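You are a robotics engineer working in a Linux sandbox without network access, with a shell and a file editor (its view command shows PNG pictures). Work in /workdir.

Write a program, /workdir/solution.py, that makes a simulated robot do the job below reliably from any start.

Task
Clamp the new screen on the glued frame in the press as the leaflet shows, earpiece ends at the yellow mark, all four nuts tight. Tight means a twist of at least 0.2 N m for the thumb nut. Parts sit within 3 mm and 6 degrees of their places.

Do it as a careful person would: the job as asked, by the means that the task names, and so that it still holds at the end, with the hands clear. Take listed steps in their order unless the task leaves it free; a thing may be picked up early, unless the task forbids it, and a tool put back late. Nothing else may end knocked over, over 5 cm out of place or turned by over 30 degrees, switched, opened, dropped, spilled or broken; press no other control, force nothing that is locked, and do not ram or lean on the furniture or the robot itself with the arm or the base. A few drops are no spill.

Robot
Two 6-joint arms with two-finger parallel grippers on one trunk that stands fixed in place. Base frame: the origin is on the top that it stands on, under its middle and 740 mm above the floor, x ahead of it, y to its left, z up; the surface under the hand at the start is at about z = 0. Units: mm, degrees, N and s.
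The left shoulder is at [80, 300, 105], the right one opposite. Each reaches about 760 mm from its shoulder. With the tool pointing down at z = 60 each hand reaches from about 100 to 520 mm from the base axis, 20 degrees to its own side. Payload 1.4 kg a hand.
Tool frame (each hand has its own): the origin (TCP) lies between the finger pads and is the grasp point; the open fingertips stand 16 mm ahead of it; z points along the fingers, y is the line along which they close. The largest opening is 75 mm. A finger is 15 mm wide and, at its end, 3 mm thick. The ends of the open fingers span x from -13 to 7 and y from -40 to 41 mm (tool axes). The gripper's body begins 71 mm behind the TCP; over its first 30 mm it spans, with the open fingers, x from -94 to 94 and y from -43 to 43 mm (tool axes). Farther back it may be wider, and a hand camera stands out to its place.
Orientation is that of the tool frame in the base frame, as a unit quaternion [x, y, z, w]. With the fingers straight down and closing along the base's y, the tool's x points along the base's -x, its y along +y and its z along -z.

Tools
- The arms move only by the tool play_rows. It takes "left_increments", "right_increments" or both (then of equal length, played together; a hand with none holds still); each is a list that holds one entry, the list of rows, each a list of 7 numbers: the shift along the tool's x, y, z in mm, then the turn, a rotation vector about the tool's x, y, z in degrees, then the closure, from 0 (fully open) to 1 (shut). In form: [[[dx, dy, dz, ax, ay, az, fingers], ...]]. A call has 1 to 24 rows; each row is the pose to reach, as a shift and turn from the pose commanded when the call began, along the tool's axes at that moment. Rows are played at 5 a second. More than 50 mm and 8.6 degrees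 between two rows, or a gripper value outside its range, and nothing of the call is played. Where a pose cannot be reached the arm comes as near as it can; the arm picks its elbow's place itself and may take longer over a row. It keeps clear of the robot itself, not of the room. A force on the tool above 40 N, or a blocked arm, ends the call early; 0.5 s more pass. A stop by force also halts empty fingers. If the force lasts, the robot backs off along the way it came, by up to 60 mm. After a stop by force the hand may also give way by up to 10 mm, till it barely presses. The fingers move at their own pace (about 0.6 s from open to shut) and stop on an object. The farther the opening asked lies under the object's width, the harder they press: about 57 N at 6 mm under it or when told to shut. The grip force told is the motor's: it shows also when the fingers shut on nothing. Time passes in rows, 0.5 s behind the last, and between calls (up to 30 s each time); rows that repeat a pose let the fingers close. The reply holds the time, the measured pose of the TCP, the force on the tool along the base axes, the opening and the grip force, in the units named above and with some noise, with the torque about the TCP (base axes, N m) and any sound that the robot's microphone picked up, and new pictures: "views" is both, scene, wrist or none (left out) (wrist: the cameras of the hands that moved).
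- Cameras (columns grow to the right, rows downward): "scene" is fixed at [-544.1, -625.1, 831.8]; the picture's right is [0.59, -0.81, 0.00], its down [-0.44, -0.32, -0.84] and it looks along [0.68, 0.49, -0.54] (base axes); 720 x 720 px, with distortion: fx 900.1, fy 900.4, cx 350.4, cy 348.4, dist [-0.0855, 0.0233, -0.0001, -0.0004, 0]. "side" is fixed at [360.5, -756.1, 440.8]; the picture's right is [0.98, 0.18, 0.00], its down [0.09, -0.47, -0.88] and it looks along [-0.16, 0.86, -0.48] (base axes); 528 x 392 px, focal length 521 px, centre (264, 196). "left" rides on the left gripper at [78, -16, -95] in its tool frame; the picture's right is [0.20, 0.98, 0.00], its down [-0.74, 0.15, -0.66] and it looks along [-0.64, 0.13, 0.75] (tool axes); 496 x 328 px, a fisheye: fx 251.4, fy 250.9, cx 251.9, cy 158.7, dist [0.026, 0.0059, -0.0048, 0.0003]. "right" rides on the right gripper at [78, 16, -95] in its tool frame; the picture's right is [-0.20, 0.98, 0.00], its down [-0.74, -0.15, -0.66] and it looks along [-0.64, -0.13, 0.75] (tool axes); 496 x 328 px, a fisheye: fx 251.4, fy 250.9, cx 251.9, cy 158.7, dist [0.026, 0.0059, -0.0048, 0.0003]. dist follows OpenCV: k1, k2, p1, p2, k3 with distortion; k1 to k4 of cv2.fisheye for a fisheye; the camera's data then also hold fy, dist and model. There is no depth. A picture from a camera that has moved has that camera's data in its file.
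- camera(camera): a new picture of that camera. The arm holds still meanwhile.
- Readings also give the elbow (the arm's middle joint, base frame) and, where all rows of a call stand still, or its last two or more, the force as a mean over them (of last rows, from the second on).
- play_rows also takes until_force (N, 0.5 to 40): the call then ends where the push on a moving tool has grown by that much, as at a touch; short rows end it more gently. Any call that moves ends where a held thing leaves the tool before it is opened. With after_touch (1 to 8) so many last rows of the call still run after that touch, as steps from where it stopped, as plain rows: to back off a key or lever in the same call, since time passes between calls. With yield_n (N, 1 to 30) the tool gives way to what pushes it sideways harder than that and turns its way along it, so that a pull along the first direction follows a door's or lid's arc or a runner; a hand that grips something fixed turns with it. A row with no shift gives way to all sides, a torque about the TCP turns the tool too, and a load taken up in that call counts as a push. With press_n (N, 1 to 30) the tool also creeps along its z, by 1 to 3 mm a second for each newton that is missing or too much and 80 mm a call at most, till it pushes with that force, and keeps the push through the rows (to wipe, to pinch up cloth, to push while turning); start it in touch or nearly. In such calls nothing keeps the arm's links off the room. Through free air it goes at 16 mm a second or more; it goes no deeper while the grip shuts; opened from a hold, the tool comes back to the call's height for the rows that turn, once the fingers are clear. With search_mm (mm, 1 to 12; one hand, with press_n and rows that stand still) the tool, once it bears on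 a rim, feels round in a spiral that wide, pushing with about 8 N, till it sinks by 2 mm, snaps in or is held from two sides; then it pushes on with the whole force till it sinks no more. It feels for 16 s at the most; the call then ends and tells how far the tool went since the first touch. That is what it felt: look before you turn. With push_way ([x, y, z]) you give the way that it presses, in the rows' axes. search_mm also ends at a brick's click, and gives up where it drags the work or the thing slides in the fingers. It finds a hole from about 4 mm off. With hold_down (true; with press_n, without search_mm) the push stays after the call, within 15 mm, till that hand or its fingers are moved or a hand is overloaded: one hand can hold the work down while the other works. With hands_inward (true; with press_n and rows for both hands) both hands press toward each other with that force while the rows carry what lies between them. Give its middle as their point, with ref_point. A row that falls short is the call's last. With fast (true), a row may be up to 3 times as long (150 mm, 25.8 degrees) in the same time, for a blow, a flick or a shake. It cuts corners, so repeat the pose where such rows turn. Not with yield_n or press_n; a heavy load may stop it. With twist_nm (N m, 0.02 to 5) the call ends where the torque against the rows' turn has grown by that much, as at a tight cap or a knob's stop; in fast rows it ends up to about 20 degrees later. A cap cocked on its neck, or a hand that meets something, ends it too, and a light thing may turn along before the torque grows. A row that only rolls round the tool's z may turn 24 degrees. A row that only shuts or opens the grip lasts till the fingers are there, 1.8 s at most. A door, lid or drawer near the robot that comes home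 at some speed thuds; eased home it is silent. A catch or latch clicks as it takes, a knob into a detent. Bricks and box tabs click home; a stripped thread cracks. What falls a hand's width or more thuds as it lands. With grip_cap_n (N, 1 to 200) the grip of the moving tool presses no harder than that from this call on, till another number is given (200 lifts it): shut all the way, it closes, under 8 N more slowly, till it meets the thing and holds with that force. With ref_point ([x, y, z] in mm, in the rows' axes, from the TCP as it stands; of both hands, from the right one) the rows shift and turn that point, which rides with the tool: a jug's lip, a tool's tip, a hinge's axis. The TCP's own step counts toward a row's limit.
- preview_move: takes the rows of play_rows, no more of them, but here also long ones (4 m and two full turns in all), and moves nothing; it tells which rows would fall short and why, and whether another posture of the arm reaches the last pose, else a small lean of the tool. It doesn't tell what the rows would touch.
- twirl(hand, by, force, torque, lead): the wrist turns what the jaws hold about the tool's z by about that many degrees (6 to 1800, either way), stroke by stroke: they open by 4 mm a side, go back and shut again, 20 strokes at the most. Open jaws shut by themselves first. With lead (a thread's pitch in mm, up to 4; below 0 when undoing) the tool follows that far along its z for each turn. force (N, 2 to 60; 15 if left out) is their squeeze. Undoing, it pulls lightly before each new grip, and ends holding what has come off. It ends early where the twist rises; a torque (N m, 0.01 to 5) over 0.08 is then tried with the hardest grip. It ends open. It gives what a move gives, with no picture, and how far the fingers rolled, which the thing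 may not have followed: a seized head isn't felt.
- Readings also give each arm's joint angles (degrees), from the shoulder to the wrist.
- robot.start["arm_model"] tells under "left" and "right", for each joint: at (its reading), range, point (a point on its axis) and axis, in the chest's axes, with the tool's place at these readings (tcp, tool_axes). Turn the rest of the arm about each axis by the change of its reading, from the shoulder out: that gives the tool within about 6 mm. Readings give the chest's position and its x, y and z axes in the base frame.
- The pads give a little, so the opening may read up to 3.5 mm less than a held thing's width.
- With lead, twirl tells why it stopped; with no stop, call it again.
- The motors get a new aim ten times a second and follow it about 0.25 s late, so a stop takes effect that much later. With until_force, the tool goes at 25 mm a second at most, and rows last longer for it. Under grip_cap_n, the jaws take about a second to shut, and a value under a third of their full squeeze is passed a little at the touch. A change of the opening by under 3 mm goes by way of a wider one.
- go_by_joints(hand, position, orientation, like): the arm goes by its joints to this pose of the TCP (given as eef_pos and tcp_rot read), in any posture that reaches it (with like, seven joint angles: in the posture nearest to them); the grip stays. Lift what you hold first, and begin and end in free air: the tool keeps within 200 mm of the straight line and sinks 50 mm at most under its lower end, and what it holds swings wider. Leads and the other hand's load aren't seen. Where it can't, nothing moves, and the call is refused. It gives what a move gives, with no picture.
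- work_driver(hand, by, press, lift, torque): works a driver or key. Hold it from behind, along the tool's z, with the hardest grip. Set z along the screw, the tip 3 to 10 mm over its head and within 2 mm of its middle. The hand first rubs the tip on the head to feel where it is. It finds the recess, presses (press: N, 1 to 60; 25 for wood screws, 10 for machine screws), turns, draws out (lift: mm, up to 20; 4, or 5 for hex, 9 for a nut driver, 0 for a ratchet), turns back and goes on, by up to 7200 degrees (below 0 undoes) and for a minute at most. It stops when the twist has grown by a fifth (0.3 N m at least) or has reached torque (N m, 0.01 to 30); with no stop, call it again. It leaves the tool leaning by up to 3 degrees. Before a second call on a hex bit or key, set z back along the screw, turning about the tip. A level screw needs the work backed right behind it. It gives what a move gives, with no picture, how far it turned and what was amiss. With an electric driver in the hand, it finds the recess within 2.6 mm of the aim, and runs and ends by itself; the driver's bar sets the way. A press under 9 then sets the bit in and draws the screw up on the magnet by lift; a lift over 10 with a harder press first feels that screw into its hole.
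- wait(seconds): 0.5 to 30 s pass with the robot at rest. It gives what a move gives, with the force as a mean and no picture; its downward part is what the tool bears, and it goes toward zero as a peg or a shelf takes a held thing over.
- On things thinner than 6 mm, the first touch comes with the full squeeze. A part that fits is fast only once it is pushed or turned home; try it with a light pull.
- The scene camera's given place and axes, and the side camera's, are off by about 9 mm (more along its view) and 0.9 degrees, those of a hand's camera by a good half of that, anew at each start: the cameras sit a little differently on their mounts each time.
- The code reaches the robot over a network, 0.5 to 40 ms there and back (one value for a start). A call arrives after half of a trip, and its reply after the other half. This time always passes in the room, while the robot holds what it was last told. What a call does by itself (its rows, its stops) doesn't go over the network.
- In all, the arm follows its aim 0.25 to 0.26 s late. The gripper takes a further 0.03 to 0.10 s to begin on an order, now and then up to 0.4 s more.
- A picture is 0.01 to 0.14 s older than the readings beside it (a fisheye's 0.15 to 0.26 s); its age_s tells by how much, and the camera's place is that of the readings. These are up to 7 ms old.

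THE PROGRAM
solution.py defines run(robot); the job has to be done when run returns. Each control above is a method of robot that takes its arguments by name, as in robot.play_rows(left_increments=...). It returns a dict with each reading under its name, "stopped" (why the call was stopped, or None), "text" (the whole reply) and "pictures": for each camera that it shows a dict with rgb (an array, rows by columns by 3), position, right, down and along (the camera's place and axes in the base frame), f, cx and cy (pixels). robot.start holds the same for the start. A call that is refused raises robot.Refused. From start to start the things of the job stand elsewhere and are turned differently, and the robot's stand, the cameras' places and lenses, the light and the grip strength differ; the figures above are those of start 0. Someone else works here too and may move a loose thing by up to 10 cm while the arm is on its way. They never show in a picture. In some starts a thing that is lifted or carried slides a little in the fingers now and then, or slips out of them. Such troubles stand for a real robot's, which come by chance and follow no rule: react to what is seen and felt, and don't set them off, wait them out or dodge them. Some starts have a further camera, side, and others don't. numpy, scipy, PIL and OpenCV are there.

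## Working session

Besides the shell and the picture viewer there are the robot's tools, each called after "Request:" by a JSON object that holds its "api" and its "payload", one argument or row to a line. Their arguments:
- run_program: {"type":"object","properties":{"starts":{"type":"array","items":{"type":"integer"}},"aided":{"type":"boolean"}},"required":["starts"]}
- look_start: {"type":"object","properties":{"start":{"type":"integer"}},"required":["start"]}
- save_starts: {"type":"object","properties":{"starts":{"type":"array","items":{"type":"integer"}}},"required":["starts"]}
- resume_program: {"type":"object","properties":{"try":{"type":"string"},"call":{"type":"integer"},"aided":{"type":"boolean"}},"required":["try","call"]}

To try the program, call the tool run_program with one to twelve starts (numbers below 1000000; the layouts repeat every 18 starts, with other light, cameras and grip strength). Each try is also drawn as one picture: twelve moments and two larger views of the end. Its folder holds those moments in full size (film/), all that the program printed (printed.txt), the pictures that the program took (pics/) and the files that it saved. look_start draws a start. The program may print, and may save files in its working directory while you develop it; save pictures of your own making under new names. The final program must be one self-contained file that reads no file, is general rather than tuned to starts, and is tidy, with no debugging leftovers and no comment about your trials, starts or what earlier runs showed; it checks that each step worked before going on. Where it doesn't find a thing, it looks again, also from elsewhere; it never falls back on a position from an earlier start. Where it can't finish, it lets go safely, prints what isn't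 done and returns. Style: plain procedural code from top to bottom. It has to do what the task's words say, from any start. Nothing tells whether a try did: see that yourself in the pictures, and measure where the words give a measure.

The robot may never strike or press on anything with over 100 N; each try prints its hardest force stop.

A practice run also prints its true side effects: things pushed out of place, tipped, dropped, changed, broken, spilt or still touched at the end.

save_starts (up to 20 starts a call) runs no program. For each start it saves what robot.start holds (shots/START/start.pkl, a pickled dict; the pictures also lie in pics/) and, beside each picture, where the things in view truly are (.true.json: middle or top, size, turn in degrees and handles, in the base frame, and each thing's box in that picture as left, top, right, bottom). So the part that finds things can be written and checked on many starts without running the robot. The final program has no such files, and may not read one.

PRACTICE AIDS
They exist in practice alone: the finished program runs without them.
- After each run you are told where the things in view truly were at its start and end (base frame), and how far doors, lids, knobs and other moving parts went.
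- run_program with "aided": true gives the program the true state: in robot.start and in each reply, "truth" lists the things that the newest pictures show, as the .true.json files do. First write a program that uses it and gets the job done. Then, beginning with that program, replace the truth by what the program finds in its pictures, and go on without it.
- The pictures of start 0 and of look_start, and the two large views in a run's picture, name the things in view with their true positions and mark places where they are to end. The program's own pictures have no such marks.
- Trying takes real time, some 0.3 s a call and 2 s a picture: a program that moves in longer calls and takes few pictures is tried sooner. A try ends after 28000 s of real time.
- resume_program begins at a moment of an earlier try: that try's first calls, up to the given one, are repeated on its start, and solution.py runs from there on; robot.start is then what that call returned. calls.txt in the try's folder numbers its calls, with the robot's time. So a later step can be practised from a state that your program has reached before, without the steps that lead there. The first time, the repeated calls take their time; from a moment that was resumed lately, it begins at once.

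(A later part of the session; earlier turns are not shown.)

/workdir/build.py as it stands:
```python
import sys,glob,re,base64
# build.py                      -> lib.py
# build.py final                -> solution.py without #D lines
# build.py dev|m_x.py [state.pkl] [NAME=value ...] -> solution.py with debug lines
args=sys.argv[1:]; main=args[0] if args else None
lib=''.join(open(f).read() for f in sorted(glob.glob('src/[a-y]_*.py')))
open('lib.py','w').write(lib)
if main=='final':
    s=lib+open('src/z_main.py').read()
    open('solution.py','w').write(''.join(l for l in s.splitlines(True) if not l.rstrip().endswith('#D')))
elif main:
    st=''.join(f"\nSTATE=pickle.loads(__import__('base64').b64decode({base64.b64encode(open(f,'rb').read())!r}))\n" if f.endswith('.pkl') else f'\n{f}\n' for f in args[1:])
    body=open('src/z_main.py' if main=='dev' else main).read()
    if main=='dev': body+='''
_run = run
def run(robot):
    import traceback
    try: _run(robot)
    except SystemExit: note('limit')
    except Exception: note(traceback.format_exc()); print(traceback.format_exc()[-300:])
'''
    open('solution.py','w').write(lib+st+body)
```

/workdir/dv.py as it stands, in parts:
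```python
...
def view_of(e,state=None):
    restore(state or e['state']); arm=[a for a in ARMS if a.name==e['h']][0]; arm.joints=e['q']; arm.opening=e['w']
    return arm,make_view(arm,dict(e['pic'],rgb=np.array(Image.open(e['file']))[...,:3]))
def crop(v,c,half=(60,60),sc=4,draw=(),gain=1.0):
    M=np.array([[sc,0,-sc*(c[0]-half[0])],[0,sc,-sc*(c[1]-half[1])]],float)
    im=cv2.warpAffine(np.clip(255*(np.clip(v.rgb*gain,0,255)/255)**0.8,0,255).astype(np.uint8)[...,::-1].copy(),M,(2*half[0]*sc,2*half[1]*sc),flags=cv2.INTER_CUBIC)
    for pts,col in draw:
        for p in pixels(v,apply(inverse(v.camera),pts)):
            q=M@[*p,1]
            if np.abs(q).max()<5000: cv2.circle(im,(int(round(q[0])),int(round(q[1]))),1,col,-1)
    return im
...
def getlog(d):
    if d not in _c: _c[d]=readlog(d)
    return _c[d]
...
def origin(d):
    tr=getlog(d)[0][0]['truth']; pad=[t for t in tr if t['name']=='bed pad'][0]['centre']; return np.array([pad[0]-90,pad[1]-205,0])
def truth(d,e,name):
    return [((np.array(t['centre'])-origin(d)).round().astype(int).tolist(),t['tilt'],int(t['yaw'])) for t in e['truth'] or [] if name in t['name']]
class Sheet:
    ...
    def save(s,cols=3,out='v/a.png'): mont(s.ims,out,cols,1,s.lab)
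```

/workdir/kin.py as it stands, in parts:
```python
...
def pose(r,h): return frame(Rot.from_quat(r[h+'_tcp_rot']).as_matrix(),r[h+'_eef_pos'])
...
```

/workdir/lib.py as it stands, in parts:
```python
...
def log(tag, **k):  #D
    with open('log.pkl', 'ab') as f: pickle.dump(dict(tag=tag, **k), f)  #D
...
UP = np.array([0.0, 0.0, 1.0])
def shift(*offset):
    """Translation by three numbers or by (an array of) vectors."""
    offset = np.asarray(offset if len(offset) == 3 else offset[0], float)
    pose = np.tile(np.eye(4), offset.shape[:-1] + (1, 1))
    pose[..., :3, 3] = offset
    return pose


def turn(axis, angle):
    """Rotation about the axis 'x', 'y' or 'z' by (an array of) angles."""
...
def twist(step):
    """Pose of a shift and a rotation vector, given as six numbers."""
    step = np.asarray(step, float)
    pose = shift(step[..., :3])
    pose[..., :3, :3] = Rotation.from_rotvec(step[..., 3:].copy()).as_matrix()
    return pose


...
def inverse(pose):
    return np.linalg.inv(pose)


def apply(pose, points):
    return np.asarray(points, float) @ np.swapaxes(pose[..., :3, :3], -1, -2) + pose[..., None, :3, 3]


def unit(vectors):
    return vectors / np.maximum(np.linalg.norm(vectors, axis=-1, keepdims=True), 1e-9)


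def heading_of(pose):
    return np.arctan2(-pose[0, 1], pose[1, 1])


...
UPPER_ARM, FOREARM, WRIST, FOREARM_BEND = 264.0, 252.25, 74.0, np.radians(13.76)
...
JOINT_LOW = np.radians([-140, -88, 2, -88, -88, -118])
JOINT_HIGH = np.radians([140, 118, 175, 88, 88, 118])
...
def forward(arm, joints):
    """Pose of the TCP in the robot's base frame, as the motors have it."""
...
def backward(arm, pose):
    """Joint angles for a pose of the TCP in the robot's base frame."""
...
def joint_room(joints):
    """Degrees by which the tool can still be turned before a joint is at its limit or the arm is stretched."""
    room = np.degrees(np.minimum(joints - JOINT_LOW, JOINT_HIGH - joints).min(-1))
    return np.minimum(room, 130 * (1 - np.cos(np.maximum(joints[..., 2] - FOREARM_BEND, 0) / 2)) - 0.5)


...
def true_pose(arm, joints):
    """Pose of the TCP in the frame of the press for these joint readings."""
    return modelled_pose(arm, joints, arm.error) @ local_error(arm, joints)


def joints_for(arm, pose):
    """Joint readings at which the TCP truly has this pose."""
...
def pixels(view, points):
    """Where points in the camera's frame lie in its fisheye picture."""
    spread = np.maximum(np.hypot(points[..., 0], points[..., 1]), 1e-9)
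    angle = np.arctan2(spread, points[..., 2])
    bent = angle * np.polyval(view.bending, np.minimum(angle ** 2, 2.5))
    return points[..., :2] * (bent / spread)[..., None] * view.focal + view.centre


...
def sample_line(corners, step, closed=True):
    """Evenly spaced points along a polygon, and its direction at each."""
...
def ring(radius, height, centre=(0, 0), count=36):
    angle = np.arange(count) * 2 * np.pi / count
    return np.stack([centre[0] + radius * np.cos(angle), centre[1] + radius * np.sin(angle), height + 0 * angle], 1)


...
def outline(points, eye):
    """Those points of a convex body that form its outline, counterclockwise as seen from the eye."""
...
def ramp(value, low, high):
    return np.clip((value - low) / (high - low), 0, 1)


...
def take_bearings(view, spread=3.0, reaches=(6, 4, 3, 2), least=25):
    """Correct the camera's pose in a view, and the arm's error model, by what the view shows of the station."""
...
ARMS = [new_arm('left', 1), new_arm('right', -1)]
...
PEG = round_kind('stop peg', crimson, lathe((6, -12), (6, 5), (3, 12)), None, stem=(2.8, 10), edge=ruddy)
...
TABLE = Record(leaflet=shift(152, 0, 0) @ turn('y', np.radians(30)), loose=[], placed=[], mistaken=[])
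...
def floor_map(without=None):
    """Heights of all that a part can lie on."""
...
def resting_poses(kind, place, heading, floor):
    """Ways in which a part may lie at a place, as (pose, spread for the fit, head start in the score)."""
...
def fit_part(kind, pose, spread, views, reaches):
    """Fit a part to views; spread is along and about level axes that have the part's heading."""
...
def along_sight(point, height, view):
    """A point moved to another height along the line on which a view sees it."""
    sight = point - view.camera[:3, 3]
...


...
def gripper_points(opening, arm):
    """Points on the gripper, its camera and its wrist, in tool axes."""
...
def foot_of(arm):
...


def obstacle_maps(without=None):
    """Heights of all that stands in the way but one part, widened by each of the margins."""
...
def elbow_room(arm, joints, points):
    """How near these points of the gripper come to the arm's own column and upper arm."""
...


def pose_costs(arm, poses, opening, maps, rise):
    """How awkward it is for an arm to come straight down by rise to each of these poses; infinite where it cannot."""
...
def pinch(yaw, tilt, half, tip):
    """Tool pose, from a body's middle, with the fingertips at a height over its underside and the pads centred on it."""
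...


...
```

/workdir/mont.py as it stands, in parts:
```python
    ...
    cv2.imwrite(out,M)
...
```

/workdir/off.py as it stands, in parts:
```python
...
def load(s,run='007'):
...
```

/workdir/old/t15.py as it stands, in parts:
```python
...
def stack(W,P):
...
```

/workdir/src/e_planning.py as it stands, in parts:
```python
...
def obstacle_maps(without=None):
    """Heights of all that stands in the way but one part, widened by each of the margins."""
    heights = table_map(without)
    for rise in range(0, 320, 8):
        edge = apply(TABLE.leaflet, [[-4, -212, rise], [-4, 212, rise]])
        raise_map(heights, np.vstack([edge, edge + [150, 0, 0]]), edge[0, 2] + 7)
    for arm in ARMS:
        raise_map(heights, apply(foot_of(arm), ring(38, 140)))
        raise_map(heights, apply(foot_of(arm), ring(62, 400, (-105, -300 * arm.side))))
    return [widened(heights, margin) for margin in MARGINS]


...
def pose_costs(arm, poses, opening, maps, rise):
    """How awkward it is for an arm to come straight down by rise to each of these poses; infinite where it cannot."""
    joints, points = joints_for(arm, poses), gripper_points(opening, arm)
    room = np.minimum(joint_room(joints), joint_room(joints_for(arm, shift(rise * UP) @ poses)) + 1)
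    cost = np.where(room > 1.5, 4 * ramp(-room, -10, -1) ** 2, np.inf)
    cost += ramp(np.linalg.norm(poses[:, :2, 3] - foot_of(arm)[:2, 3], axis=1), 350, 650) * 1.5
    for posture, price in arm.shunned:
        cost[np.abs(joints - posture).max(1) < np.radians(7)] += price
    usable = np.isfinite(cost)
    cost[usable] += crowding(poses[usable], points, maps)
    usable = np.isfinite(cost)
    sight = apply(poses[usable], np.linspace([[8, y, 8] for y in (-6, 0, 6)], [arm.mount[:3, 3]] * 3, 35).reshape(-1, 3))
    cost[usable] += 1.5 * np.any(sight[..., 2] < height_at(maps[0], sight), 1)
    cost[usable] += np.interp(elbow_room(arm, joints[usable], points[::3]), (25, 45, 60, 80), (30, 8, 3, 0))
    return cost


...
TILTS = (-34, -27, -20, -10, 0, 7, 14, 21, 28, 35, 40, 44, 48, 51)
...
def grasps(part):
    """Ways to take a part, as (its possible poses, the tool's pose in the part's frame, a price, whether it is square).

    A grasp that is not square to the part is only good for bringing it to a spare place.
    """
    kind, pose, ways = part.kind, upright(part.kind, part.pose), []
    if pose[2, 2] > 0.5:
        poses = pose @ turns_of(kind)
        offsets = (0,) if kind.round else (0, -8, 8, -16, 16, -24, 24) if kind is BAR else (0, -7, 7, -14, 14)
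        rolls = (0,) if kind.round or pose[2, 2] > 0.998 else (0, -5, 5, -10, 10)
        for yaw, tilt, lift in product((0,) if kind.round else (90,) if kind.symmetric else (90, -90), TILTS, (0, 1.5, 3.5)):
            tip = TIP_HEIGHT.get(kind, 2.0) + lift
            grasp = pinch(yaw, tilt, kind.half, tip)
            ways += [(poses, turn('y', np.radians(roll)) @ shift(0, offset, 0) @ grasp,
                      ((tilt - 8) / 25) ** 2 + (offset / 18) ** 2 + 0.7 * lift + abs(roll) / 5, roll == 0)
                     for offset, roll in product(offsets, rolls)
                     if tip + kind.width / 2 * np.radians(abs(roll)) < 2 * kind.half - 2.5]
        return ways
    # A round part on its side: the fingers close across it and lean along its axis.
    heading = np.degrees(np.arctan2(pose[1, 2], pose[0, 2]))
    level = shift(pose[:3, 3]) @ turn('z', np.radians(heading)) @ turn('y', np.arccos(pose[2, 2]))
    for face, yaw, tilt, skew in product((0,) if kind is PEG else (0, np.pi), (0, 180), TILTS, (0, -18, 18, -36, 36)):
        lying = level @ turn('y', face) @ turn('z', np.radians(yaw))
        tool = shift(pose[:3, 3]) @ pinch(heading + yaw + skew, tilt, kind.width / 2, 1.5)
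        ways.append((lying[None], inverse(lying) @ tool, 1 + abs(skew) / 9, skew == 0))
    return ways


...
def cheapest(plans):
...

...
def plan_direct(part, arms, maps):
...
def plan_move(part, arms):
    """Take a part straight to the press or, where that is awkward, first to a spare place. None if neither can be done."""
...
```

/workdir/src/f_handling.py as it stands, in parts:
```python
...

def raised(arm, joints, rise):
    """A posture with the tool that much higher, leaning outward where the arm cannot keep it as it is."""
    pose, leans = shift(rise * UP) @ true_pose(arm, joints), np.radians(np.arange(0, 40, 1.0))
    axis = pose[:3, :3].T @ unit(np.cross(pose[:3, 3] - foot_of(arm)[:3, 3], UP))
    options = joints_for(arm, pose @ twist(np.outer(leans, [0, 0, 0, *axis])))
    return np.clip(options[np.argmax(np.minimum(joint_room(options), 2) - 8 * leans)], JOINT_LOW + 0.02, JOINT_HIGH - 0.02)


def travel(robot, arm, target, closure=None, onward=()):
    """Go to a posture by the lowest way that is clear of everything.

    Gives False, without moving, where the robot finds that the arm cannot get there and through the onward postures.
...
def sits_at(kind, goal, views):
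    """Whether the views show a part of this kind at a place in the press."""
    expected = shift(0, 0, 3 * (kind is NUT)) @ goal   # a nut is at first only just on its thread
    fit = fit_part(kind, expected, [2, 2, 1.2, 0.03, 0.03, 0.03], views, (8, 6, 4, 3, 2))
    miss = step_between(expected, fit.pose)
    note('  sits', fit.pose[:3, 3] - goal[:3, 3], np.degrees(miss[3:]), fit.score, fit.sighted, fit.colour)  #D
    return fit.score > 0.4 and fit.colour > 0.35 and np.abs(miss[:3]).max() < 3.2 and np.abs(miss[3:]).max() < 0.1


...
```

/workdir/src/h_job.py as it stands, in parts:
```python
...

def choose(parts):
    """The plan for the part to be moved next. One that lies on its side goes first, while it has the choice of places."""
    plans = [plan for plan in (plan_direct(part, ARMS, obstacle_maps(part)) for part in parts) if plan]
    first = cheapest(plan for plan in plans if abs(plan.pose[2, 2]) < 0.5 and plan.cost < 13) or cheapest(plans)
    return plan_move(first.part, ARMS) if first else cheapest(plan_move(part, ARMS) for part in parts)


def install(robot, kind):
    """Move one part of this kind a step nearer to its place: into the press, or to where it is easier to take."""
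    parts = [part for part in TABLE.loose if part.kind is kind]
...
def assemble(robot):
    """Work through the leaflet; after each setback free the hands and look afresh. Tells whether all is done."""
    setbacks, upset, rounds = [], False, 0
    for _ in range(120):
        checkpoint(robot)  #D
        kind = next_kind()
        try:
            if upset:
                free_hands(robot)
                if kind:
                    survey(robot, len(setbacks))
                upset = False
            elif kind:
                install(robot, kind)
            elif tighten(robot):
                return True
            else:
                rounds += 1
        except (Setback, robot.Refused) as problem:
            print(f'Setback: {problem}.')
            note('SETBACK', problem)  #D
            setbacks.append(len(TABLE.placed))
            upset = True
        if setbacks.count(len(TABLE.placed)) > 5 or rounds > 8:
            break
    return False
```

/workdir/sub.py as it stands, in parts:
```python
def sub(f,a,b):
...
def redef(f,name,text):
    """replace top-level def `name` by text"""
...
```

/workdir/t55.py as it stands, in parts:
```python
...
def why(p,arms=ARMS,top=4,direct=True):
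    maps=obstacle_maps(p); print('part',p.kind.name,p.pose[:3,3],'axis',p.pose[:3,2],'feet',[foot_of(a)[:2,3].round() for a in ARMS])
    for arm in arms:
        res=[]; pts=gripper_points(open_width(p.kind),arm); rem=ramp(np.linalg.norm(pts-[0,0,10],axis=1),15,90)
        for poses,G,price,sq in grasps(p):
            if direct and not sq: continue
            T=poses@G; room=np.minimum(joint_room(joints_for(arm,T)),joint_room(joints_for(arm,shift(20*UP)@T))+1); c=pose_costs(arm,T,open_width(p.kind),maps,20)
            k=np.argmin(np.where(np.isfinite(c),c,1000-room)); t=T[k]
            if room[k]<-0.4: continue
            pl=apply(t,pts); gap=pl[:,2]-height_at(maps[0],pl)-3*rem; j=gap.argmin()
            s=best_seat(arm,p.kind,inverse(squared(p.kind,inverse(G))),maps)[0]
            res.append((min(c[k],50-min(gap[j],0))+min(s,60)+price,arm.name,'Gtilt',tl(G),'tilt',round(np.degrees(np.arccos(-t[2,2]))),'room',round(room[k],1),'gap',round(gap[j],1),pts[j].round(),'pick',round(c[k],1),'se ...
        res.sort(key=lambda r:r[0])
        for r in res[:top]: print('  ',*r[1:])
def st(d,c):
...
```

```bash
cd /workdir && cat > t63.py <<'E'
from lib import *
import re,sys
from scipy.optimize import least_squares
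arm=ARMS[1]; B=[]
for d in ('017_start17','014_start3'):
    f=open(f'runs/{d}/log.pkl','rb')
    while True:
        try: e=pickle.load(f)
        except Exception: break
        if e['tag']!='preview': continue
        m=re.search(r'\(row (\d+): (.*?); short by ([\d.]+) mm',e['text'])
        if m and 'body' in m[2] and int(m[1])>1: B.append(shift(float(m[3]),0,0)@e['poses'][int(m[1])-1])
B=np.array(B); J=backward(arm,B); print(len(B))
T=turn('z',-J[:,0])@shift(-60,300,0)@B; U=turn('y',J[:,1])[:,None,:3,2]
def gaps(p):
    S=p[6:].reshape(-1,4); P=apply(T,S[:,:3])
    col=np.linalg.norm(P-np.stack([0*P[...,0]+p[0],0*P[...,0],np.clip(P[...,2],p[1],p[2])],-1),axis=2)-p[3]
    Q=P-[20,0,105]; al=np.clip((Q*U).sum(2,keepdims=True),p[4],264); up=np.linalg.norm(Q-al*U,axis=2)-p[5]*0
    return np.concatenate([col-S[:,3],up-S[:,3]],1)
best=None; rng=np.random.default_rng(0)
for K in (3,4,5,6):
  best=None
  for it in range(25):
    S=np.array([[0,0,0,70],[78,16,-95,70],[-44,0,-85,110],[-44,30,-85,80],[-44,0,-166,90],[-20,0,-30,70]][:K],float)+rng.normal(0,12,(K,4))
    p0=np.r_[0,0,100,10,0,0,S.ravel()]
    r=least_squares(lambda p:np.r_[gaps(p).min(1),0.01*(p-p0)],p0,loss='soft_l1',max_nfev=80)
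    if best is None or r.cost<best.cost: best=r
  g=gaps(best.x); print(K,'rms',g.min(1).std().round(2),'max',np.abs(g.min(1)).max().round(1),best.x[:6],np.bincount(g.argmin(1),minlength=2*K)); print(best.x[6:].reshape(-1,4))
E
time python t63.py
```

```text
489
3 rms 1.27 max 10.4 [ 25.16   0.    27.2  -41.48 257.28   0.  ] [  1   0   3   0   0 485]
[[   0.09  -19.33  -10.41   77.37]
 [-150.03   -2.55 -124.87   15.62]
 [ -44.74    0.24 -237.86  249.93]]
4 rms 1.07 max 6.2 [  98.29    0.    112.3  -129.82  258.47   -0.  ] [  0   0  15   0   0   0 474   0]
[[ -12.12    3.98   -1.81   71.68]
 [  81.97    1.36 -107.89   86.79]
 [ -44.8     0.2  -238.16  250.58]
 [ -57.87   18.01  -69.35   81.82]]
5 rms 1.09 max 7.0 [ 74.09   0.    56.58 -76.64 258.54  -0.  ] [  3   0  10   3   0   0   0 473   0   0]
[[  71.74   14.01  -56.16   99.64]
 [  35.06    4.37 -120.33   48.8 ]
 [ -44.77    0.16 -238.18  250.59]
 [ -50.04   73.73 -124.87  128.37]
 [ -61.59   -6.82 -180.23   77.29]]
6 rms 1.07 max 6.2 [  98.29   -0.    112.3  -129.82  258.47    0.  ] [  0   0   0   0   0  15   0   0   0   0   0 474]
[[   3.03   -7.08   -6.99   83.43]
 [  80.62   32.44 -106.27   83.57]
 [ -33.09  -35.94  -86.06  128.51]
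 [ -34.66   24.7   -87.79   64.36]
 [ -41.52  -21.52 -178.18  103.43]
 [ -44.8     0.2  -238.16  250.58]]
real	0m40.124s
user	1m19.033s
sys	0m0.099s
```

```bash
cd /workdir && python - <<'E'
s=open('t63.py').read()
s=s.replace("B=np.array(B); J=backward(arm,B); print(len(B))","B=np.array(B); n=len(B); B=np.vstack([B,shift(15,0,0)@B]); J=backward(arm,B); print(n)")
s=s.replace("np.r_[gaps(p).min(1),0.01*(p-p0)]","(lambda g:np.r_[g[:n]/np.clip((g[n:]-g[:n])/15,0.15,1),np.minimum(g[n:]-3,0),0.02*(p-p0)])(gaps(p).min(1))")
s=s.replace("g=gaps(best.x);","g=gaps(best.x)[:n];").replace("range(25)","range(12)").replace("(3,4,5,6)","(2,3,4,5)").replace("[[0,0,0,70],[78,16,-95,70],[-44,0,-85,110]","[[0,0,0,70],[78,16,-95,70],[-44,0,-85,90]")
open('t63.py','w').write(s)
E
time python t63.py
```

```text
489
2 rms 5.05 max 29.0 [-18.87  -0.   131.95  22.99  19.65  -0.  ] [ 75  36 213 165]
[[ -35.88    0.81  -72.58  125.67]
 [  86.89   19.63 -137.44   63.8 ]]
3 rms 4.13 max 25.0 [-17.85   0.   119.01  24.77   5.14  -0.  ] [ 36  31  11 139 186  86]
[[ -14.89  -37.2   -61.73   82.02]
 [  85.97   19.76 -130.24   62.3 ]
 [ -16.22   24.79  -65.23   92.3 ]]
4 rms 3.8 max 25.3 [-20.69  60.26 117.42  26.69   3.35  -0.  ] [ 35  33   8  10  32 183 101  87]
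[[ -13.5   -40.48  -28.29   73.41]
 [  86.96   20.02 -131.48   61.92]
 [  -7.04  -51.29  -68.74   66.28]
 [ -14.88   27.69  -63.45   88.84]]
5 rms 3.43 max 24.5 [-21.    61.63 115.52  27.37   0.87  -0.  ] [ 33  30   8   9   0  26 184 109  76  14]
[[ -14.58  -38.57  -21.18   73.44]
 [  86.78   20.18 -130.32   61.75]
 [  -6.52  -51.65  -66.17   65.13]
 [  -8.28   38.69  -60.95   76.04]
 [ -65.21    7.93 -159.07  127.02]]
real	0m21.164s
user	0m41.408s
sys	0m0.156s
```

```bash
cd /workdir && cat > t64.py <<'E'
from t55 import *
st('015_start17',183); a=ARMS[1]; p=[p for p in TABLE.loose if p.kind is PEG][0]; print(np.degrees(a.error[:10]),a.error[10:13])
for tilt in (-20,-27,-34,-40):
  for yaw in (-50,-60,-70):
    T=shift(p.pose[:3,3])@pinch(yaw,tilt,12,4); o=[]
    for h in (0,20,45):
        j=joints_for(a,shift(h*UP)@T); R=forward(a,j); d=R[:2,3]-[60,-300]; az=np.arctan2(d[1],d[0]); R2=turn('z',-az)@R
        o.append(f'r{np.hypot(*d):.0f} z{R[2,3]:.0f} yaw{np.degrees(np.arctan2(-R2[0,1],R2[1,1])):.0f} room{joint_room(j):.0f} el{elbow_room(a,j[None],gripper_points(32,a)[::3])[0]:.0f}')
    print(tilt,yaw,o,pose_costs(a,T[None],32,obstacle_maps(p),20))
E
python t64.py
```

```text
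[-0.5   0.61  0.5   2.25  0.03 -1.21  0.49 -0.12  0.37 -0.12] [ 9.33 24.78  1.41]
-20 -50 ['r75 z29 yaw-29 room22 el38', 'r76 z49 yaw-30 room16 el41', 'r76 z74 yaw-30 room10 el45'] [inf]
-20 -60 ['r75 z29 yaw-39 room22 el48', 'r76 z49 yaw-39 room16 el50', 'r76 z74 yaw-39 room10 el47'] [7.85]
-20 -70 ['r75 z29 yaw-48 room22 el49', 'r76 z49 yaw-48 room16 el44', 'r76 z74 yaw-49 room10 el43'] [6.76]
-27 -50 ['r73 z28 yaw-30 room21 el39', 'r73 z48 yaw-30 room15 el40', 'r74 z73 yaw-30 room9 el44'] [17.7]
-27 -60 ['r73 z28 yaw-40 room21 el47', 'r74 z48 yaw-40 room15 el49', 'r74 z73 yaw-40 room9 el48'] [8.11]
-27 -70 ['r74 z28 yaw-49 room21 el54', 'r74 z48 yaw-49 room16 el47', 'r74 z73 yaw-50 room9 el45'] [5.62]
-34 -50 ['r71 z27 yaw-31 room20 el38', 'r71 z47 yaw-31 room14 el40', 'r71 z72 yaw-31 room7 el42'] [16.03]
-34 -60 ['r71 z27 yaw-40 room20 el47', 'r71 z47 yaw-41 room14 el48', 'r72 z72 yaw-41 room8 el49'] [8.12]
-34 -70 ['r72 z27 yaw-50 room21 el53', 'r72 z47 yaw-50 room15 el50', 'r72 z72 yaw-51 room8 el46'] [5.99]
-40 -50 ['r70 z25 yaw-31 room19 el39', 'r70 z45 yaw-31 room13 el40', 'r70 z71 yaw-31 room7 el42'] [inf]
-40 -60 ['r70 z25 yaw-41 room19 el46', 'r70 z45 yaw-41 room14 el47', 'r71 z71 yaw-41 room7 el49'] [inf]
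-40 -70 ['r71 z25 yaw-51 room20 el53', 'r71 z45 yaw-51 room14 el54', 'r71 z71 yaw-51 room7 el47'] [inf]
```

```bash
cd /workdir && cat > t65.py <<'E'
exec(open('t63.py').read().split('def gaps')[0])
def seg(P,a,b):
    d=b-a; t=np.clip(((P-a)*d).sum(-1,keepdims=True)/((d*d).sum(-1,keepdims=True)+1e-9),0,1); return np.linalg.norm(P-a-t*d,axis=-1)
for op in (75,):
  pts=gripper_points(op,arm); nf=len(pts)-162-27-12-36
  groups=[np.flatnonzero((np.arange(len(pts))<nf)&(pts[:,2]>-15)),np.flatnonzero((np.arange(len(pts))<nf)&(pts[:,2]<=-15))[::2],np.arange(nf,nf+162)[::2],np.arange(len(pts)-36,len(pts))]
  S=np.array([20,0,105.])
  def gaps(p):
    out=[]
    G=[apply(T,pts[g]) for g in groups]+[apply(T,p[None,10:13])]
    for P,r in zip(G,[0,p[7],p[8],p[9],p[13]]):
        out+=[seg(P,np.array([p[0],0,0]),np.array([p[0],0,p[1]])).min(1)-p[2]-r, seg(P,S-[0,p[3],0],S+[0,p[3],0]).min(1)-p[4]-r, seg(P,S+U*p[6],S+U*264).min(1)-p[5]-r]
    return np.stack(out,1)
  rng=np.random.default_rng(0); best=None
  for it in range(6):
    p0=np.array([0,60,55,15,50,45,0,0,0,0,82,18,-115,15.])+rng.normal(0,6,14)
    r=least_squares(lambda p:(lambda g:np.r_[g[:n]/np.clip((g[n:]-g[:n])/15,0.15,1),np.minimum(g[n:]-3,0),0.02*(p-p0)])(gaps(p).min(1)),p0,loss='soft_l1',max_nfev=40)
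    if best is None or r.cost<best.cost: best=r
  g=gaps(best.x)[:n]; print(op,'rms',g.min(1).std().round(2),np.percentile(g.min(1),[0,5,50,95,100]),best.x); print(np.bincount(g.argmin(1),minlength=15).reshape(5,3))
E
time python t65.py
```

```text
489
75 rms 3.34 [-11.62  -4.76   0.17   5.63  15.68] [ -51.87   69.05   90.02   33.15   15.95   34.02   -3.4    14.66   19.86   20.03   82.26   20.45 -117.87   27.46]
[[ 11   0   0]
 [ 24   0  85]
 [  7   0 137]
 [  0   0   6]
 [  6  18 195]]
real	5m14.816s
user	4m32.430s
sys	0m46.126s
```

```bash
cd /workdir && cat > t66.py <<'E'
exec(open('t63.py').read().split('def gaps')[0])
r0=B[:n,0,3]-60; w=np.where(r0<105,2.5,np.where(r0<135,1,0.5))
def gaps(p):
    S=p[4:].reshape(-1,4); P=apply(T,S[:,:3])
    col=np.linalg.norm(P-np.stack([0*P[...,0]+p[0],0*P[...,0],np.minimum(P[...,2],p[1])],-1),axis=2)-p[2]
    Q=P-[20,0,105]; al=np.clip((Q*U).sum(2,keepdims=True),0,264); up=np.linalg.norm(Q-al*U,axis=2)
    return np.concatenate([col-S[:,3],up-S[:,3]],1)
rng=np.random.default_rng(0)
for K in (3,4):
  best=None
  for it in range(14):
    S=np.array([[-15,-37,-62,82],[86,20,-130,62],[-16,25,-65,92],[0,0,0,60]][:K],float)+rng.normal(0,10,(K,4))
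    p0=np.r_[0,90,10,0,S.ravel()]
    r=least_squares(lambda p:(lambda g:np.r_[w*g[:n]/np.clip((g[n:]-g[:n])/15,0.15,1),np.minimum(g[n:]-3,0),0.05*(p-p0)])(gaps(p).min(1)),p0,loss='soft_l1',max_nfev=50)
    if best is None or r.cost<best.cost: best=r
  g=gaps(best.x)[:n]; m=g.min(1); print(K,'rms',m.std().round(2),'near',np.percentile(m[r0<100],[0,5,50,95,100]),'far',np.percentile(m[r0>=100],[0,5,50,95,100]),best.x[:4],np.bincount(g.argmin(1),minlength=2*K)); print(best.x[4:].reshape(-1,4))
E
time python t66.py
```

```text
489
3 rms 4.53 near [-11.5   -7.06  -0.67   3.67   8.08] far [-27.86  -6.4    0.98   6.96  24.54] [-14.92 119.34  23.61  -0.  ] [ 51  34  12 130 178  84]
[[ -23.71  -30.46  -52.     88.8 ]
 [  85.89   19.55 -132.75   61.92]
 [ -12.72   31.66  -60.22   82.85]]
4 rms 4.08 near [-5.48 -3.67 -0.29  2.5   5.34] far [-26.71  -4.8    0.85   6.51  23.25] [-24.25 116.02  29.26  -0.  ] [  7  32  10  28 120 183  87  22]
[[  -5.82  -52.62  -64.65   64.06]
 [  87.11   19.49 -134.94   61.71]
 [ -11.52   35.4   -58.53   80.11]
 [   4.71  -41.01  -23.28   53.89]]
real	0m12.568s
user	0m23.343s
sys	0m0.108s
```

```bash
cd /workdir && cat > t67.py <<'E'
from t55 import *
for d in sorted(glob.glob('runs/015_*')):
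    d=d[5:]; cs=sorted(int(f[6:-4]) for f in os.listdir('runs/'+d) if f.startswith('state_')); O=origin(d); o=[]
    for c in (cs[0],cs[-1]):
        st(d,c); o+=[np.r_[foot_of(a)[:3,3]+O-[60,300*a.side,0],np.degrees(heading_of(foot_of(a)))].round(1) for a in ARMS]
    print(d,O,*o)
E
python t67.py
```

```text
015_start1 [390. 100.   0.] [-18.4  -0.1  -1.6   0. ] [11.2  5.1 -2.3  0.3] [-17.6   1.2  -1.   -0.3] [10.3  3.5 -3.1  0.5]
015_start11 [390.   0.   0.] [15.8 -2.7 -3.8 -0.2] [-0.7 -2.3 -3.5 -0.3] [15.9 -2.4 -3.6 -0.3] [-0.7 -3.  -2.7  0.1]
015_start13 [390. 100.   0.] [ 8.8 -1.6 -4.2 -0.2] [-1.8  0.7 -2.9 -0.6] [ 8.1 -1.2 -3.7 -0.5] [-2.2 -0.1 -2.6 -0.5]
015_start16 [390. -50.   0.] [ 5.6 -1.  -3.6  0.2] [ 8.9  1.1 -2.8 -0.2] [ 4.7  0.4 -1.7  0. ] [ 8.1  0.3 -2.9 -0. ]
015_start17 [340. -50.   0.] [ 9.3 -0.6 -1.5  0.5] [13.7  2.4 -5.3 -0.5] [ 8.3  0.8 -1.9  0.3] [13.3  1.2 -4.6  0.3]
015_start6 [390. 100.   0.] [ 8.  -1.8 -2.9  0.4] [ 7.7  2.9 -3.1  0.1] [ 7.1 -1.2 -1.8  0.4] [ 6.3  1.2 -3.2  0.3]
015_start8 [390. 100.   0.] [-2.8 -2.6 -1.9 -0. ] [ 1.4  1.2 -1.8 -0.3] [-3.4 -1.8 -1.6 -0.2] [ 0.8 -0.2 -1.2 -0. ]
015_start9 [390. 100.   0.] [ 4.8 -0.9 -2.7  0.2] [10.4  2.7 -3.5 -0.2] [ 3.9 -0.5 -2.5  0.1] [ 7.4  0.7 -1.3 -0.1]
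```

```bash
cd /workdir && python - <<'E'
from sub import *
redef('e_planning.py','elbow_room','''
def elbow_room(arm, joints):
    """How much nearer the robot would let the gripper come to the arm's own column and upper arm."""
    balls = np.array([[-6, 53, -65, 64], [87, -19, -135, 62], [-12, -35, -59, 80], [5, 41, -23, 54]]) * [1, arm.side, 1, 1]
    placed = apply(turn('z', -joints[:, 0]) @ shift(-80, -300 * arm.side, -105) @ forward(arm, joints), balls[:, :3])
    upper_arm = turn('y', joints[:, 1])[:, None, :3, 2]
    to_arm = placed - np.clip((placed * upper_arm).sum(2, keepdims=True), 0, UPPER_ARM) * upper_arm
    to_column = placed - [-44, 0, 0] - np.minimum(placed[..., 2:], 11) * UP
    return (np.minimum(np.linalg.norm(to_arm, axis=2), np.linalg.norm(to_column, axis=2) - 29) - balls[:, 3]).min(1)
''')
sub('e_planning.py',"    cost[usable] += np.interp(elbow_room(arm, joints[usable], points[::3]), (25, 45, 60, 80), (30, 8, 3, 0))\n","")
sub('e_planning.py',"""    joints, points = joints_for(arm, poses), gripper_points(opening, arm)
    room = np.minimum(joint_room(joints), joint_room(joints_for(arm, shift(rise * UP) @ poses)) + 1)
    cost = np.where(room > 1.5, 4 * ramp(-room, -10, -1) ** 2, np.inf)
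""","""    joints, above, points = joints_for(arm, poses), joints_for(arm, shift(rise * UP) @ poses), gripper_points(opening, arm)
    room = np.minimum(joint_room(joints), joint_room(above) + 1)
    elbow = np.minimum(elbow_room(arm, joints), elbow_room(arm, above))
    cost = np.where((room > 1.5) & (elbow > -12), 4 * ramp(-room, -10, -1) ** 2, np.inf)
    cost += np.interp(elbow, (-12, 0, 6, 15), (20, 6, 2, 0))
""")
sub('e_planning.py',"np.radians(7)] += price","np.radians(5.5)] += price")
sub('e_planning.py',"ring(38, 140)","ring(32, 140)")
redef('f_handling.py','raised','''
def raised(arm, joints, rise):
    """A posture with the tool that much higher, leaning or moved outward where the arm cannot keep it as it is."""
    pose = shift(rise * UP) @ true_pose(arm, joints)
    outward = unit((pose[:3, 3] - foot_of(arm)[:3, 3]) * [1, 1, 0])
    leans, shifts = (a.ravel() for a in np.meshgrid(np.radians(np.arange(40)), np.linspace(0, min(max(rise - 20, 0), 40), 5)))
    options = joints_for(arm, shift(np.outer(shifts, outward)) @ pose
                         @ twist(np.outer(leans, [0, 0, 0, *pose[:3, :3].T @ np.cross(outward, UP)])))
    merit = np.minimum(joint_room(options), 2) - 8 * leans + (rise > 20) * 0.1 * np.minimum(elbow_room(arm, options), 10) - 0.02 * shifts
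    return np.clip(options[np.argmax(merit)], JOINT_LOW + 0.02, JOINT_HIGH - 0.02)
''')
sub('e_planning.py',"""    for face, yaw, tilt, skew in product((0,) if kind is PEG else (0, np.pi), (0, 180), TILTS, (0, -18, 18, -36, 36)):
        lying = level @ turn('y', face) @ turn('z', np.radians(yaw))
        tool = shift(pose[:3, 3]) @ pinch(heading + yaw + skew, tilt, kind.width / 2, 1.5)
        ways.append((lying[None], inverse(lying) @ tool, 1 + abs(skew) / 9, skew == 0))
""","""    holds = [(0, 0), (0, 4.5)] if kind is PEG else [(0, 0), (np.pi, 0)]   # which face is its top, and how near to that it is held
    for (face, up), yaw, tilt, skew in product(holds, (0, 180), TILTS, (0, -18, 18, -36, 36)):
        lying = level @ turn('y', face) @ turn('z', np.radians(yaw))
        tool = shift(pose[:3, 3] + up * pose[:3, 2]) @ pinch(heading + yaw + skew, tilt, kind.width / 2, 1.5)
        ways.append((lying[None], inverse(lying) @ tool, 1 + abs(skew) / 9 + up / 10, skew == 0))
""")
redef('h_job.py','choose','''
def choose(parts):
    """The plan for the part to be moved next. One that lies on its side goes first, while it has the choice of places."""
    lying = cheapest(plan_move(part, ARMS) for part in parts if abs(part.pose[2, 2]) < 0.5)
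    if lying and lying.cost < 24:
        return lying
    first = cheapest(plan_direct(part, ARMS, obstacle_maps(part)) for part in parts)
    return plan_move(first.part, ARMS) if first else cheapest(plan_move(part, ARMS) for part in parts)
''')
sub('f_handling.py',"    return fit.score > 0.4 and fit.colour > 0.35 and np.abs(miss[:3]).max() < 3.2 and np.abs(miss[3:]).max() < 0.1",
"    shows = fit.score > 0.4 and fit.colour > 0.35 or kind.round and fit.score > 0.8\n    return shows and np.abs(miss[:3]).max() < 3.2 and np.abs(miss[3:]).max() < 0.1")
sub('h_job.py',"""    setbacks, upset, rounds = [], False, 0
    for _ in range(120):
""","""    steps, setbacks, upset, rounds = [], [], False, 0
    while steps.count(len(TABLE.placed)) < 30 and setbacks.count(len(TABLE.placed)) < 7 and rounds < 10:
        steps.append(len(TABLE.placed))
""")
sub('h_job.py',"""        if setbacks.count(len(TABLE.placed)) > 5 or rounds > 8:
            break
""","")
E
sed -i "s/elbow_room(arm,joints_for(arm,t\[None\]),pts\[::3\])/elbow_room(arm,joints_for(arm,t[None]))/" t55.py; sed -i "s/elbow_room(a,j\[None\],gripper_points(32,a)\[::3\])/elbow_room(a,j[None])/" t64.py
python build.py; python t64.py; python t55.py; time python t34.py 4 9 17 12 14
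```

```text
[-0.5   0.61  0.5   2.25  0.03 -1.21  0.49 -0.12  0.37 -0.12] [ 9.33 24.78  1.41]
-20 -50 ['r75 z29 yaw-29 room22 el-8', 'r76 z49 yaw-30 room16 el-2', 'r76 z74 yaw-30 room10 el5'] [17.63]
-20 -60 ['r75 z29 yaw-39 room22 el-0', 'r76 z49 yaw-39 room16 el6', 'r76 z74 yaw-39 room10 el-1'] [6.51]
-20 -70 ['r75 z29 yaw-48 room22 el5', 'r76 z49 yaw-48 room16 el2', 'r76 z74 yaw-49 room10 el-7'] [4.58]
-27 -50 ['r73 z28 yaw-30 room21 el-5', 'r73 z48 yaw-30 room15 el-0', 'r74 z73 yaw-30 room9 el6'] [13.02]
-27 -60 ['r73 z28 yaw-40 room21 el0', 'r74 z48 yaw-40 room15 el6', 'r74 z73 yaw-40 room9 el0'] [5.78]
-27 -70 ['r74 z28 yaw-49 room21 el6', 'r74 z48 yaw-49 room16 el4', 'r74 z73 yaw-50 room9 el-6'] [3.56]
-34 -50 ['r71 z27 yaw-31 room20 el-3', 'r71 z47 yaw-31 room14 el1', 'r71 z72 yaw-31 room7 el7'] [10.06]
-34 -60 ['r71 z27 yaw-40 room20 el2', 'r71 z47 yaw-41 room14 el6', 'r72 z72 yaw-41 room8 el1'] [5.61]
-34 -70 ['r72 z27 yaw-50 room21 el6', 'r72 z47 yaw-50 room15 el5', 'r72 z72 yaw-51 room8 el-6'] [3.33]
-40 -50 ['r70 z25 yaw-31 room19 el0', 'r70 z45 yaw-31 room13 el3', 'r70 z71 yaw-31 room7 el8'] [inf]
-40 -60 ['r70 z25 yaw-41 room19 el4', 'r70 z45 yaw-41 room14 el7', 'r71 z71 yaw-41 room7 el2'] [inf]
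-40 -70 ['r71 z25 yaw-51 room20 el7', 'r71 z45 yaw-51 room14 el7', 'r71 z71 yaw-51 room7 el-4'] [inf]
part stop peg [-149.44  -52.67    6.92] axis [ 0.9  -0.44  0.04] feet [array([-326.,  199.]), array([-320., -397.])]
   left Gtilt 123 tilt 35 room 38.2 gap 0.8 [-6. 19. 16.] pick 2.7 seat inf elbow [148.]
   left Gtilt 128 tilt 40 room 33.9 gap 1.6 [-6. 19. 16.] pick 2.7 seat inf elbow [148.]
   left Gtilt 132 tilt 44 room 30.4 gap 2.2 [-6. 19. 16.] pick 2.7 seat inf elbow [149.]
   left Gtilt 136 tilt 48 room 26.8 gap 2.2 [  6. -19.  16.] pick 2.7 seat inf elbow [150.]
   right Gtilt -44 tilt 44 room 7.4 gap -2.7 [  6. -20.  12.] pick inf seat 3.2 elbow [226.]
   right Gtilt -40 tilt 48 room 4.1 gap -7.8 [ 67.  -2. -77.] pick inf seat 1.2 elbow [222.]
   right Gtilt 123 tilt 35 room 18.4 gap 0.8 [-6. 19. 16.] pick 2.9 seat inf elbow [236.]
   right Gtilt 128 tilt 40 room 15.2 gap 1.6 [-6. 19. 16.] pick 2.9 seat inf elbow [234.]
part stop peg [-94.97   1.08  14.55] axis [ 1.   -0.    0.02] feet [array([-326.,  199.]), array([-322., -399.])]
   left Gtilt 124 tilt 35 room 41.8 gap 1.8 [  6. -19.  16.] pick 0.0 seat inf elbow [167.]
   left Gtilt 129 tilt 40 room 38.1 gap 1.8 [  6. -19.  16.] pick 0.0 seat inf elbow [164.]
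   left Gtilt 133 tilt 44 room 35.2 gap 1.8 [  6. -19.  16.] pick 0.0 seat inf elbow [162.]
   left Gtilt 137 tilt 48 room 32.3 gap 1.8 [  6. -19.  16.] pick 0.0 seat inf elbow [159.]
   right Gtilt 133 tilt 44 room 25.7 gap 1.8 [  6. -19.  16.] pick 0.5 seat inf elbow [278.]
   right Gtilt 129 tilt 40 room 23.9 gap 1.8 [  6. -19.  16.] pick 0.5 seat inf elbow [275.]
   right Gtilt 124 tilt 35 room 21.7 gap 1.8 [  6. -19.  16.] pick 0.5 seat inf elbow [271.]
   right Gtilt -116 tilt 27 room 9.5 gap 1.6 [ -6. -19.  16.] pick 0.6 seat inf elbow [269.]
part stop peg [-205.59 -272.25   22.  ] axis [0. 0. 1.] feet [array([-272.,  351.]), array([-267., -249.])]
   left Gtilt 40 tilt 40 room 2.7 gap -82.9 [  6. -32. -33.] pick inf seat 0.4 elbow [228.]
   left Gtilt 40 tilt 40 room 2.8 gap -84.9 [  6. -32. -33.] pick inf seat 0.4 elbow [230.]
   left Gtilt 40 tilt 40 room 3.0 gap -86.4 [  6. -32. -33.] pick inf seat 0.4 elbow [230.]
   left Gtilt 44 tilt 44 room 7.0 gap -85.1 [  6. -32. -33.] pick inf seat 0.4 elbow [256.]
   right Gtilt -10 tilt 10 room 18.2 gap 13.7 [ -6. -19.  16.] pick 4.8 seat 1.1 elbow [3.]
   right Gtilt -20 tilt 20 room 17.4 gap 13.6 [ -6. -19.  16.] pick 4.3 seat 1.1 elbow [2.]
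   right Gtilt -20 tilt 20 room 16.9 gap 15.1 [ -6. -19.  16.] pick 4.1 seat 1.1 elbow [3.]
   right Gtilt -10 tilt 10 room 17.8 gap 15.2 [ -6. -19.  16.] pick 5.4 seat 1.1 elbow [2.]
4 [340. 150.] *l-56/15L l7/1 l7/1 l0/1 l0/2 r28/3 | l14/2 | l14/1 | l7/3 | r35/4 | l7/1 l7/1 | r-62/7L l7/1 l21/1 r35/3 | l7/1 l7/1 l7/1 b nut:NONE[95, 494]t45 | l15:224 l8:236 l15:224 l15:224 24
9 [390. 100.] l-47/5L l7/1 r14/1 r7/2 l21/2 r48/5 | l14/2 | l14/1 | l7/3 | r28/4 | l7/1 l7/3 | l7/1 l7/1 r35/3 r40/4 | l7/1 l21/1 l28/2 l40/4 | l15:224 l15:224 l8:232 l15:168 15
12 [390. 100.] l7/1 l0/1 r21/1 l21/2 l21/3 r35/5 | l14/2 | l14/1 | l7/3 | r35/5 | l7/1 l7/1 | *l-46/9L l7/1 r21/1 r35/3 | l7/1 l7/1 l14/1 l28/2 | l15:224 l15:224 l8:228 l15:160 21
14 [340.  50.] r7/1 l7/1 r7/1 r7/2 l21/2 l40/4 | l14/2 | l14/1 | l7/3 | r28/5 | l7/1 r28/3 | l7/1 r7/1 r21/1 r28/3 | r7/1 r21/2 r28/2 r35/4 | r8:232 l8:232 l8:228 l15:220 13
17 [340. -50.] r7/1 l7/1 r7/1 r7/1 r0/2 r-20/6 | l14/2 | l14/2 | l14/4 | r14/2 | l7/1 l28/2 | r0/1 r0/1 r21/1 l21/2 | r7/1 r7/1 r7/1 r14/1 | r15:224 l15:224 r15:224 r8:232 14
real	1m27.294s
user	1m24.407s
sys	0m2.403s
```

```bash
cd /workdir && python summ.py 015_start9 -v | cut -c1-260; cat > t68.py <<'E'
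from dv import *
S=Sheet(); d='015_start9'; L,P=getlog(d)
def hyp(v,p,V=None):
    out=[]
    for pose,spread,bonus in resting_poses(PEG,p[:2],0,floor_map()):
        pose[:3,3]=along_sight(p,pose[2,3],v); f=fit_part(PEG,pose,spread,V or [v],(14,9,6,4,3,2)); out.append(f)
    return sorted(out,key=lambda f:-f.score)
for e in P[24:]:
    ly=[p for p in e['state']['loose'] if p[0]==0 and abs(p[1][2,2])<.5]
    if not ly or e['held']: continue
    p=ly[0][1][:3,3]
    if np.linalg.norm(e['cam'][:3,3]-p)>190: continue
    arm,v=view_of(e); take_bearings(v); F=hyp(v,p)
    print(round(e['t']),[(f.pose[:3,2].round(2).tolist(),round(float(f.score),2)) for f in F[:5]],[x for x in truth(d,e,'peg') if x[1]>20])
    S.ims.append(crop(v,pixels(v,apply(inverse(v.camera),[p]))[0],(45,45),4,[(apply(F[0].pose,sample_line(outline(PEG.body,(inverse(F[0].pose)@v.camera)[:3,3]),2)[0]),(0,255,0))])); S.lab.append(str(round(e['t'])))
S.save(4)
E
python t68.py
```

```text
## 015_start9
c54 t94 | stop peg left [-156.0 -50.8 5.6] 0.0 D 4.3 cf[6.6 -1.8 1.2] 0.7, 1.0, 0.0
c58 t110 | stop peg left [-199.7 56.0 22] 1.0 D 0.5 cf[-0.2 0.0 0] 0.9, 0.9, 1.0 g10.7 tilt7 >[0,68.5,36],0.0 p1 h0.4 s[0.1 -0.1 -0.2] [-0.3 0.7 0.1] 0.9 77 1.0
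c79 t145 | stop peg right [-200.8 -313.4 22] 1.0 D 1.1 cf[-1.5 -1.5 0] 0.9, 0.9, 1.0 g10.5 tilt14 >[0,-68.5,36],0.5 p3 h-0.1 s[0.1 0.4 -0.0] [-0.4 1.0 -0.1] 0.9 87 0.9
c104 t190 | stop peg right [-180.9 -394.3 22] 1.0 D 1.7 cf[-0.1 -4.0 0] 0.8, 0.7, 1.0 g10.8 tilt7 >[-35.5,-52,36],1.2 p1 h-0.6 s[-0.5 0.3 -0.0] [-1.1 -1.0 0.0] 0.9 87 0.9
c127 t233 | stop peg left [109.9 -32.4 30] 1.0 D 2.2 | preview right hand would fall short: row 18 (row 18: joint 4 at its end (1 is at the shoulder); short by 9.0 m | preview right hand would fall short: row 18 (row 18: joint 4 at its end (1 is at the shoulde
c168 t292 | stop peg right [217.5 -246.3 22] 1.0 D 4.6 cf[-0.4 3.5 0.5] 0.7, 0.7, 1.0 g10.5 tilt48 >[35.5,-52,36],1.4 p6 h-0.2 s[0.0 0.6 0.0] [-0.3 0.2 0.1] 0.8 95 0.9
c203 t358 | stop peg right [-149.4 -52.6 6.9] 0.0 R 18.6 cf[-7.0 -10.9 -0.5] 0.6, 0.5, -0.0 g10.3 tilt40 | set down 5.1 [-100 0 14] 0.0 cf[5.0 1.0 0.5] 0.7, 0.8, 0.0
c225 t404 | stop peg right [-94.9 1.0 14.5] 0.0 R 17.0 cf[0.8 -0.4 -0.1] 0.7, 0.8, 0.0 g10.5 tilt35 | set down 5.6 [-100 0 14] 0.0 cf[-1.2 1.3 0.3] 0.7, 0.7, 0.0
c245 t441 | limit
111 [([-0.89, 0.44, -0.1], 0.75), ([-0.89, 0.44, -0.1], 0.75), ([0.9, -0.44, 0.04], 0.75), ([0.9, -0.44, 0.04], 0.75), ([0.13, 0.99, 0.0], 0.27)] [([-151, -53, 8], 98, 55)]
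190 [([0.0, 0.0, 1.0], 0.0), ([1.0, 0.0, 0.0], 0.0), ([0.71, 0.71, 0.0], 0.0), ([0.0, 1.0, 0.0], 0.0), ([-0.71, 0.71, 0.0], 0.0)] [([-157, -63, 6], 90, 62)]
358 [([0.0, 0.0, 1.0], 0.0), ([1.0, 0.0, 0.0], 0.0), ([0.71, 0.71, 0.0], 0.0), ([0.0, 1.0, 0.0], 0.0), ([-0.71, 0.71, 0.0], 0.0)] [([-157, -63, 6], 90, 62)]
368 [([0.88, -0.47, -0.03], 0.6), ([-0.98, 0.18, -0.01], 0.31), ([0.66, 0.75, -0.01], 0.26), ([-0.85, 0.52, -0.0], 0.2), ([-0.99, 0.15, 0.0], 0.16)] [([-157, -63, 6], 90, 62)]
404 [([1.0, -0.0, 0.02], 0.79), ([1.0, -0.0, 0.02], 0.79), ([1.0, -0.02, -0.0], 0.76), ([-1.0, 0.0, -0.03], 0.67), ([-1.0, 0.01, -0.03], 0.67)] [([-100, 0, 14], 90, -90)]
409 [([1.0, -0.0, 0.02], 0.77), ([1.0, -0.0, 0.02], 0.77), ([1.0, -0.0, 0.01], 0.76), ([-1.0, -0.0, -0.03], 0.64), ([-1.0, -0.0, -0.03], 0.64)] [([-100, 0, 14], 90, -90)]
442 [([-0.7, 0.71, 0.01], 0.71), ([-0.7, 0.71, 0.01], 0.71), ([0.71, -0.71, -0.03], 0.61), ([0.96, -0.29, -0.04], 0.33), ([-0.31, 0.95, -0.01], 0.3)] [([-97, -2, 14], 90, 45)]
```

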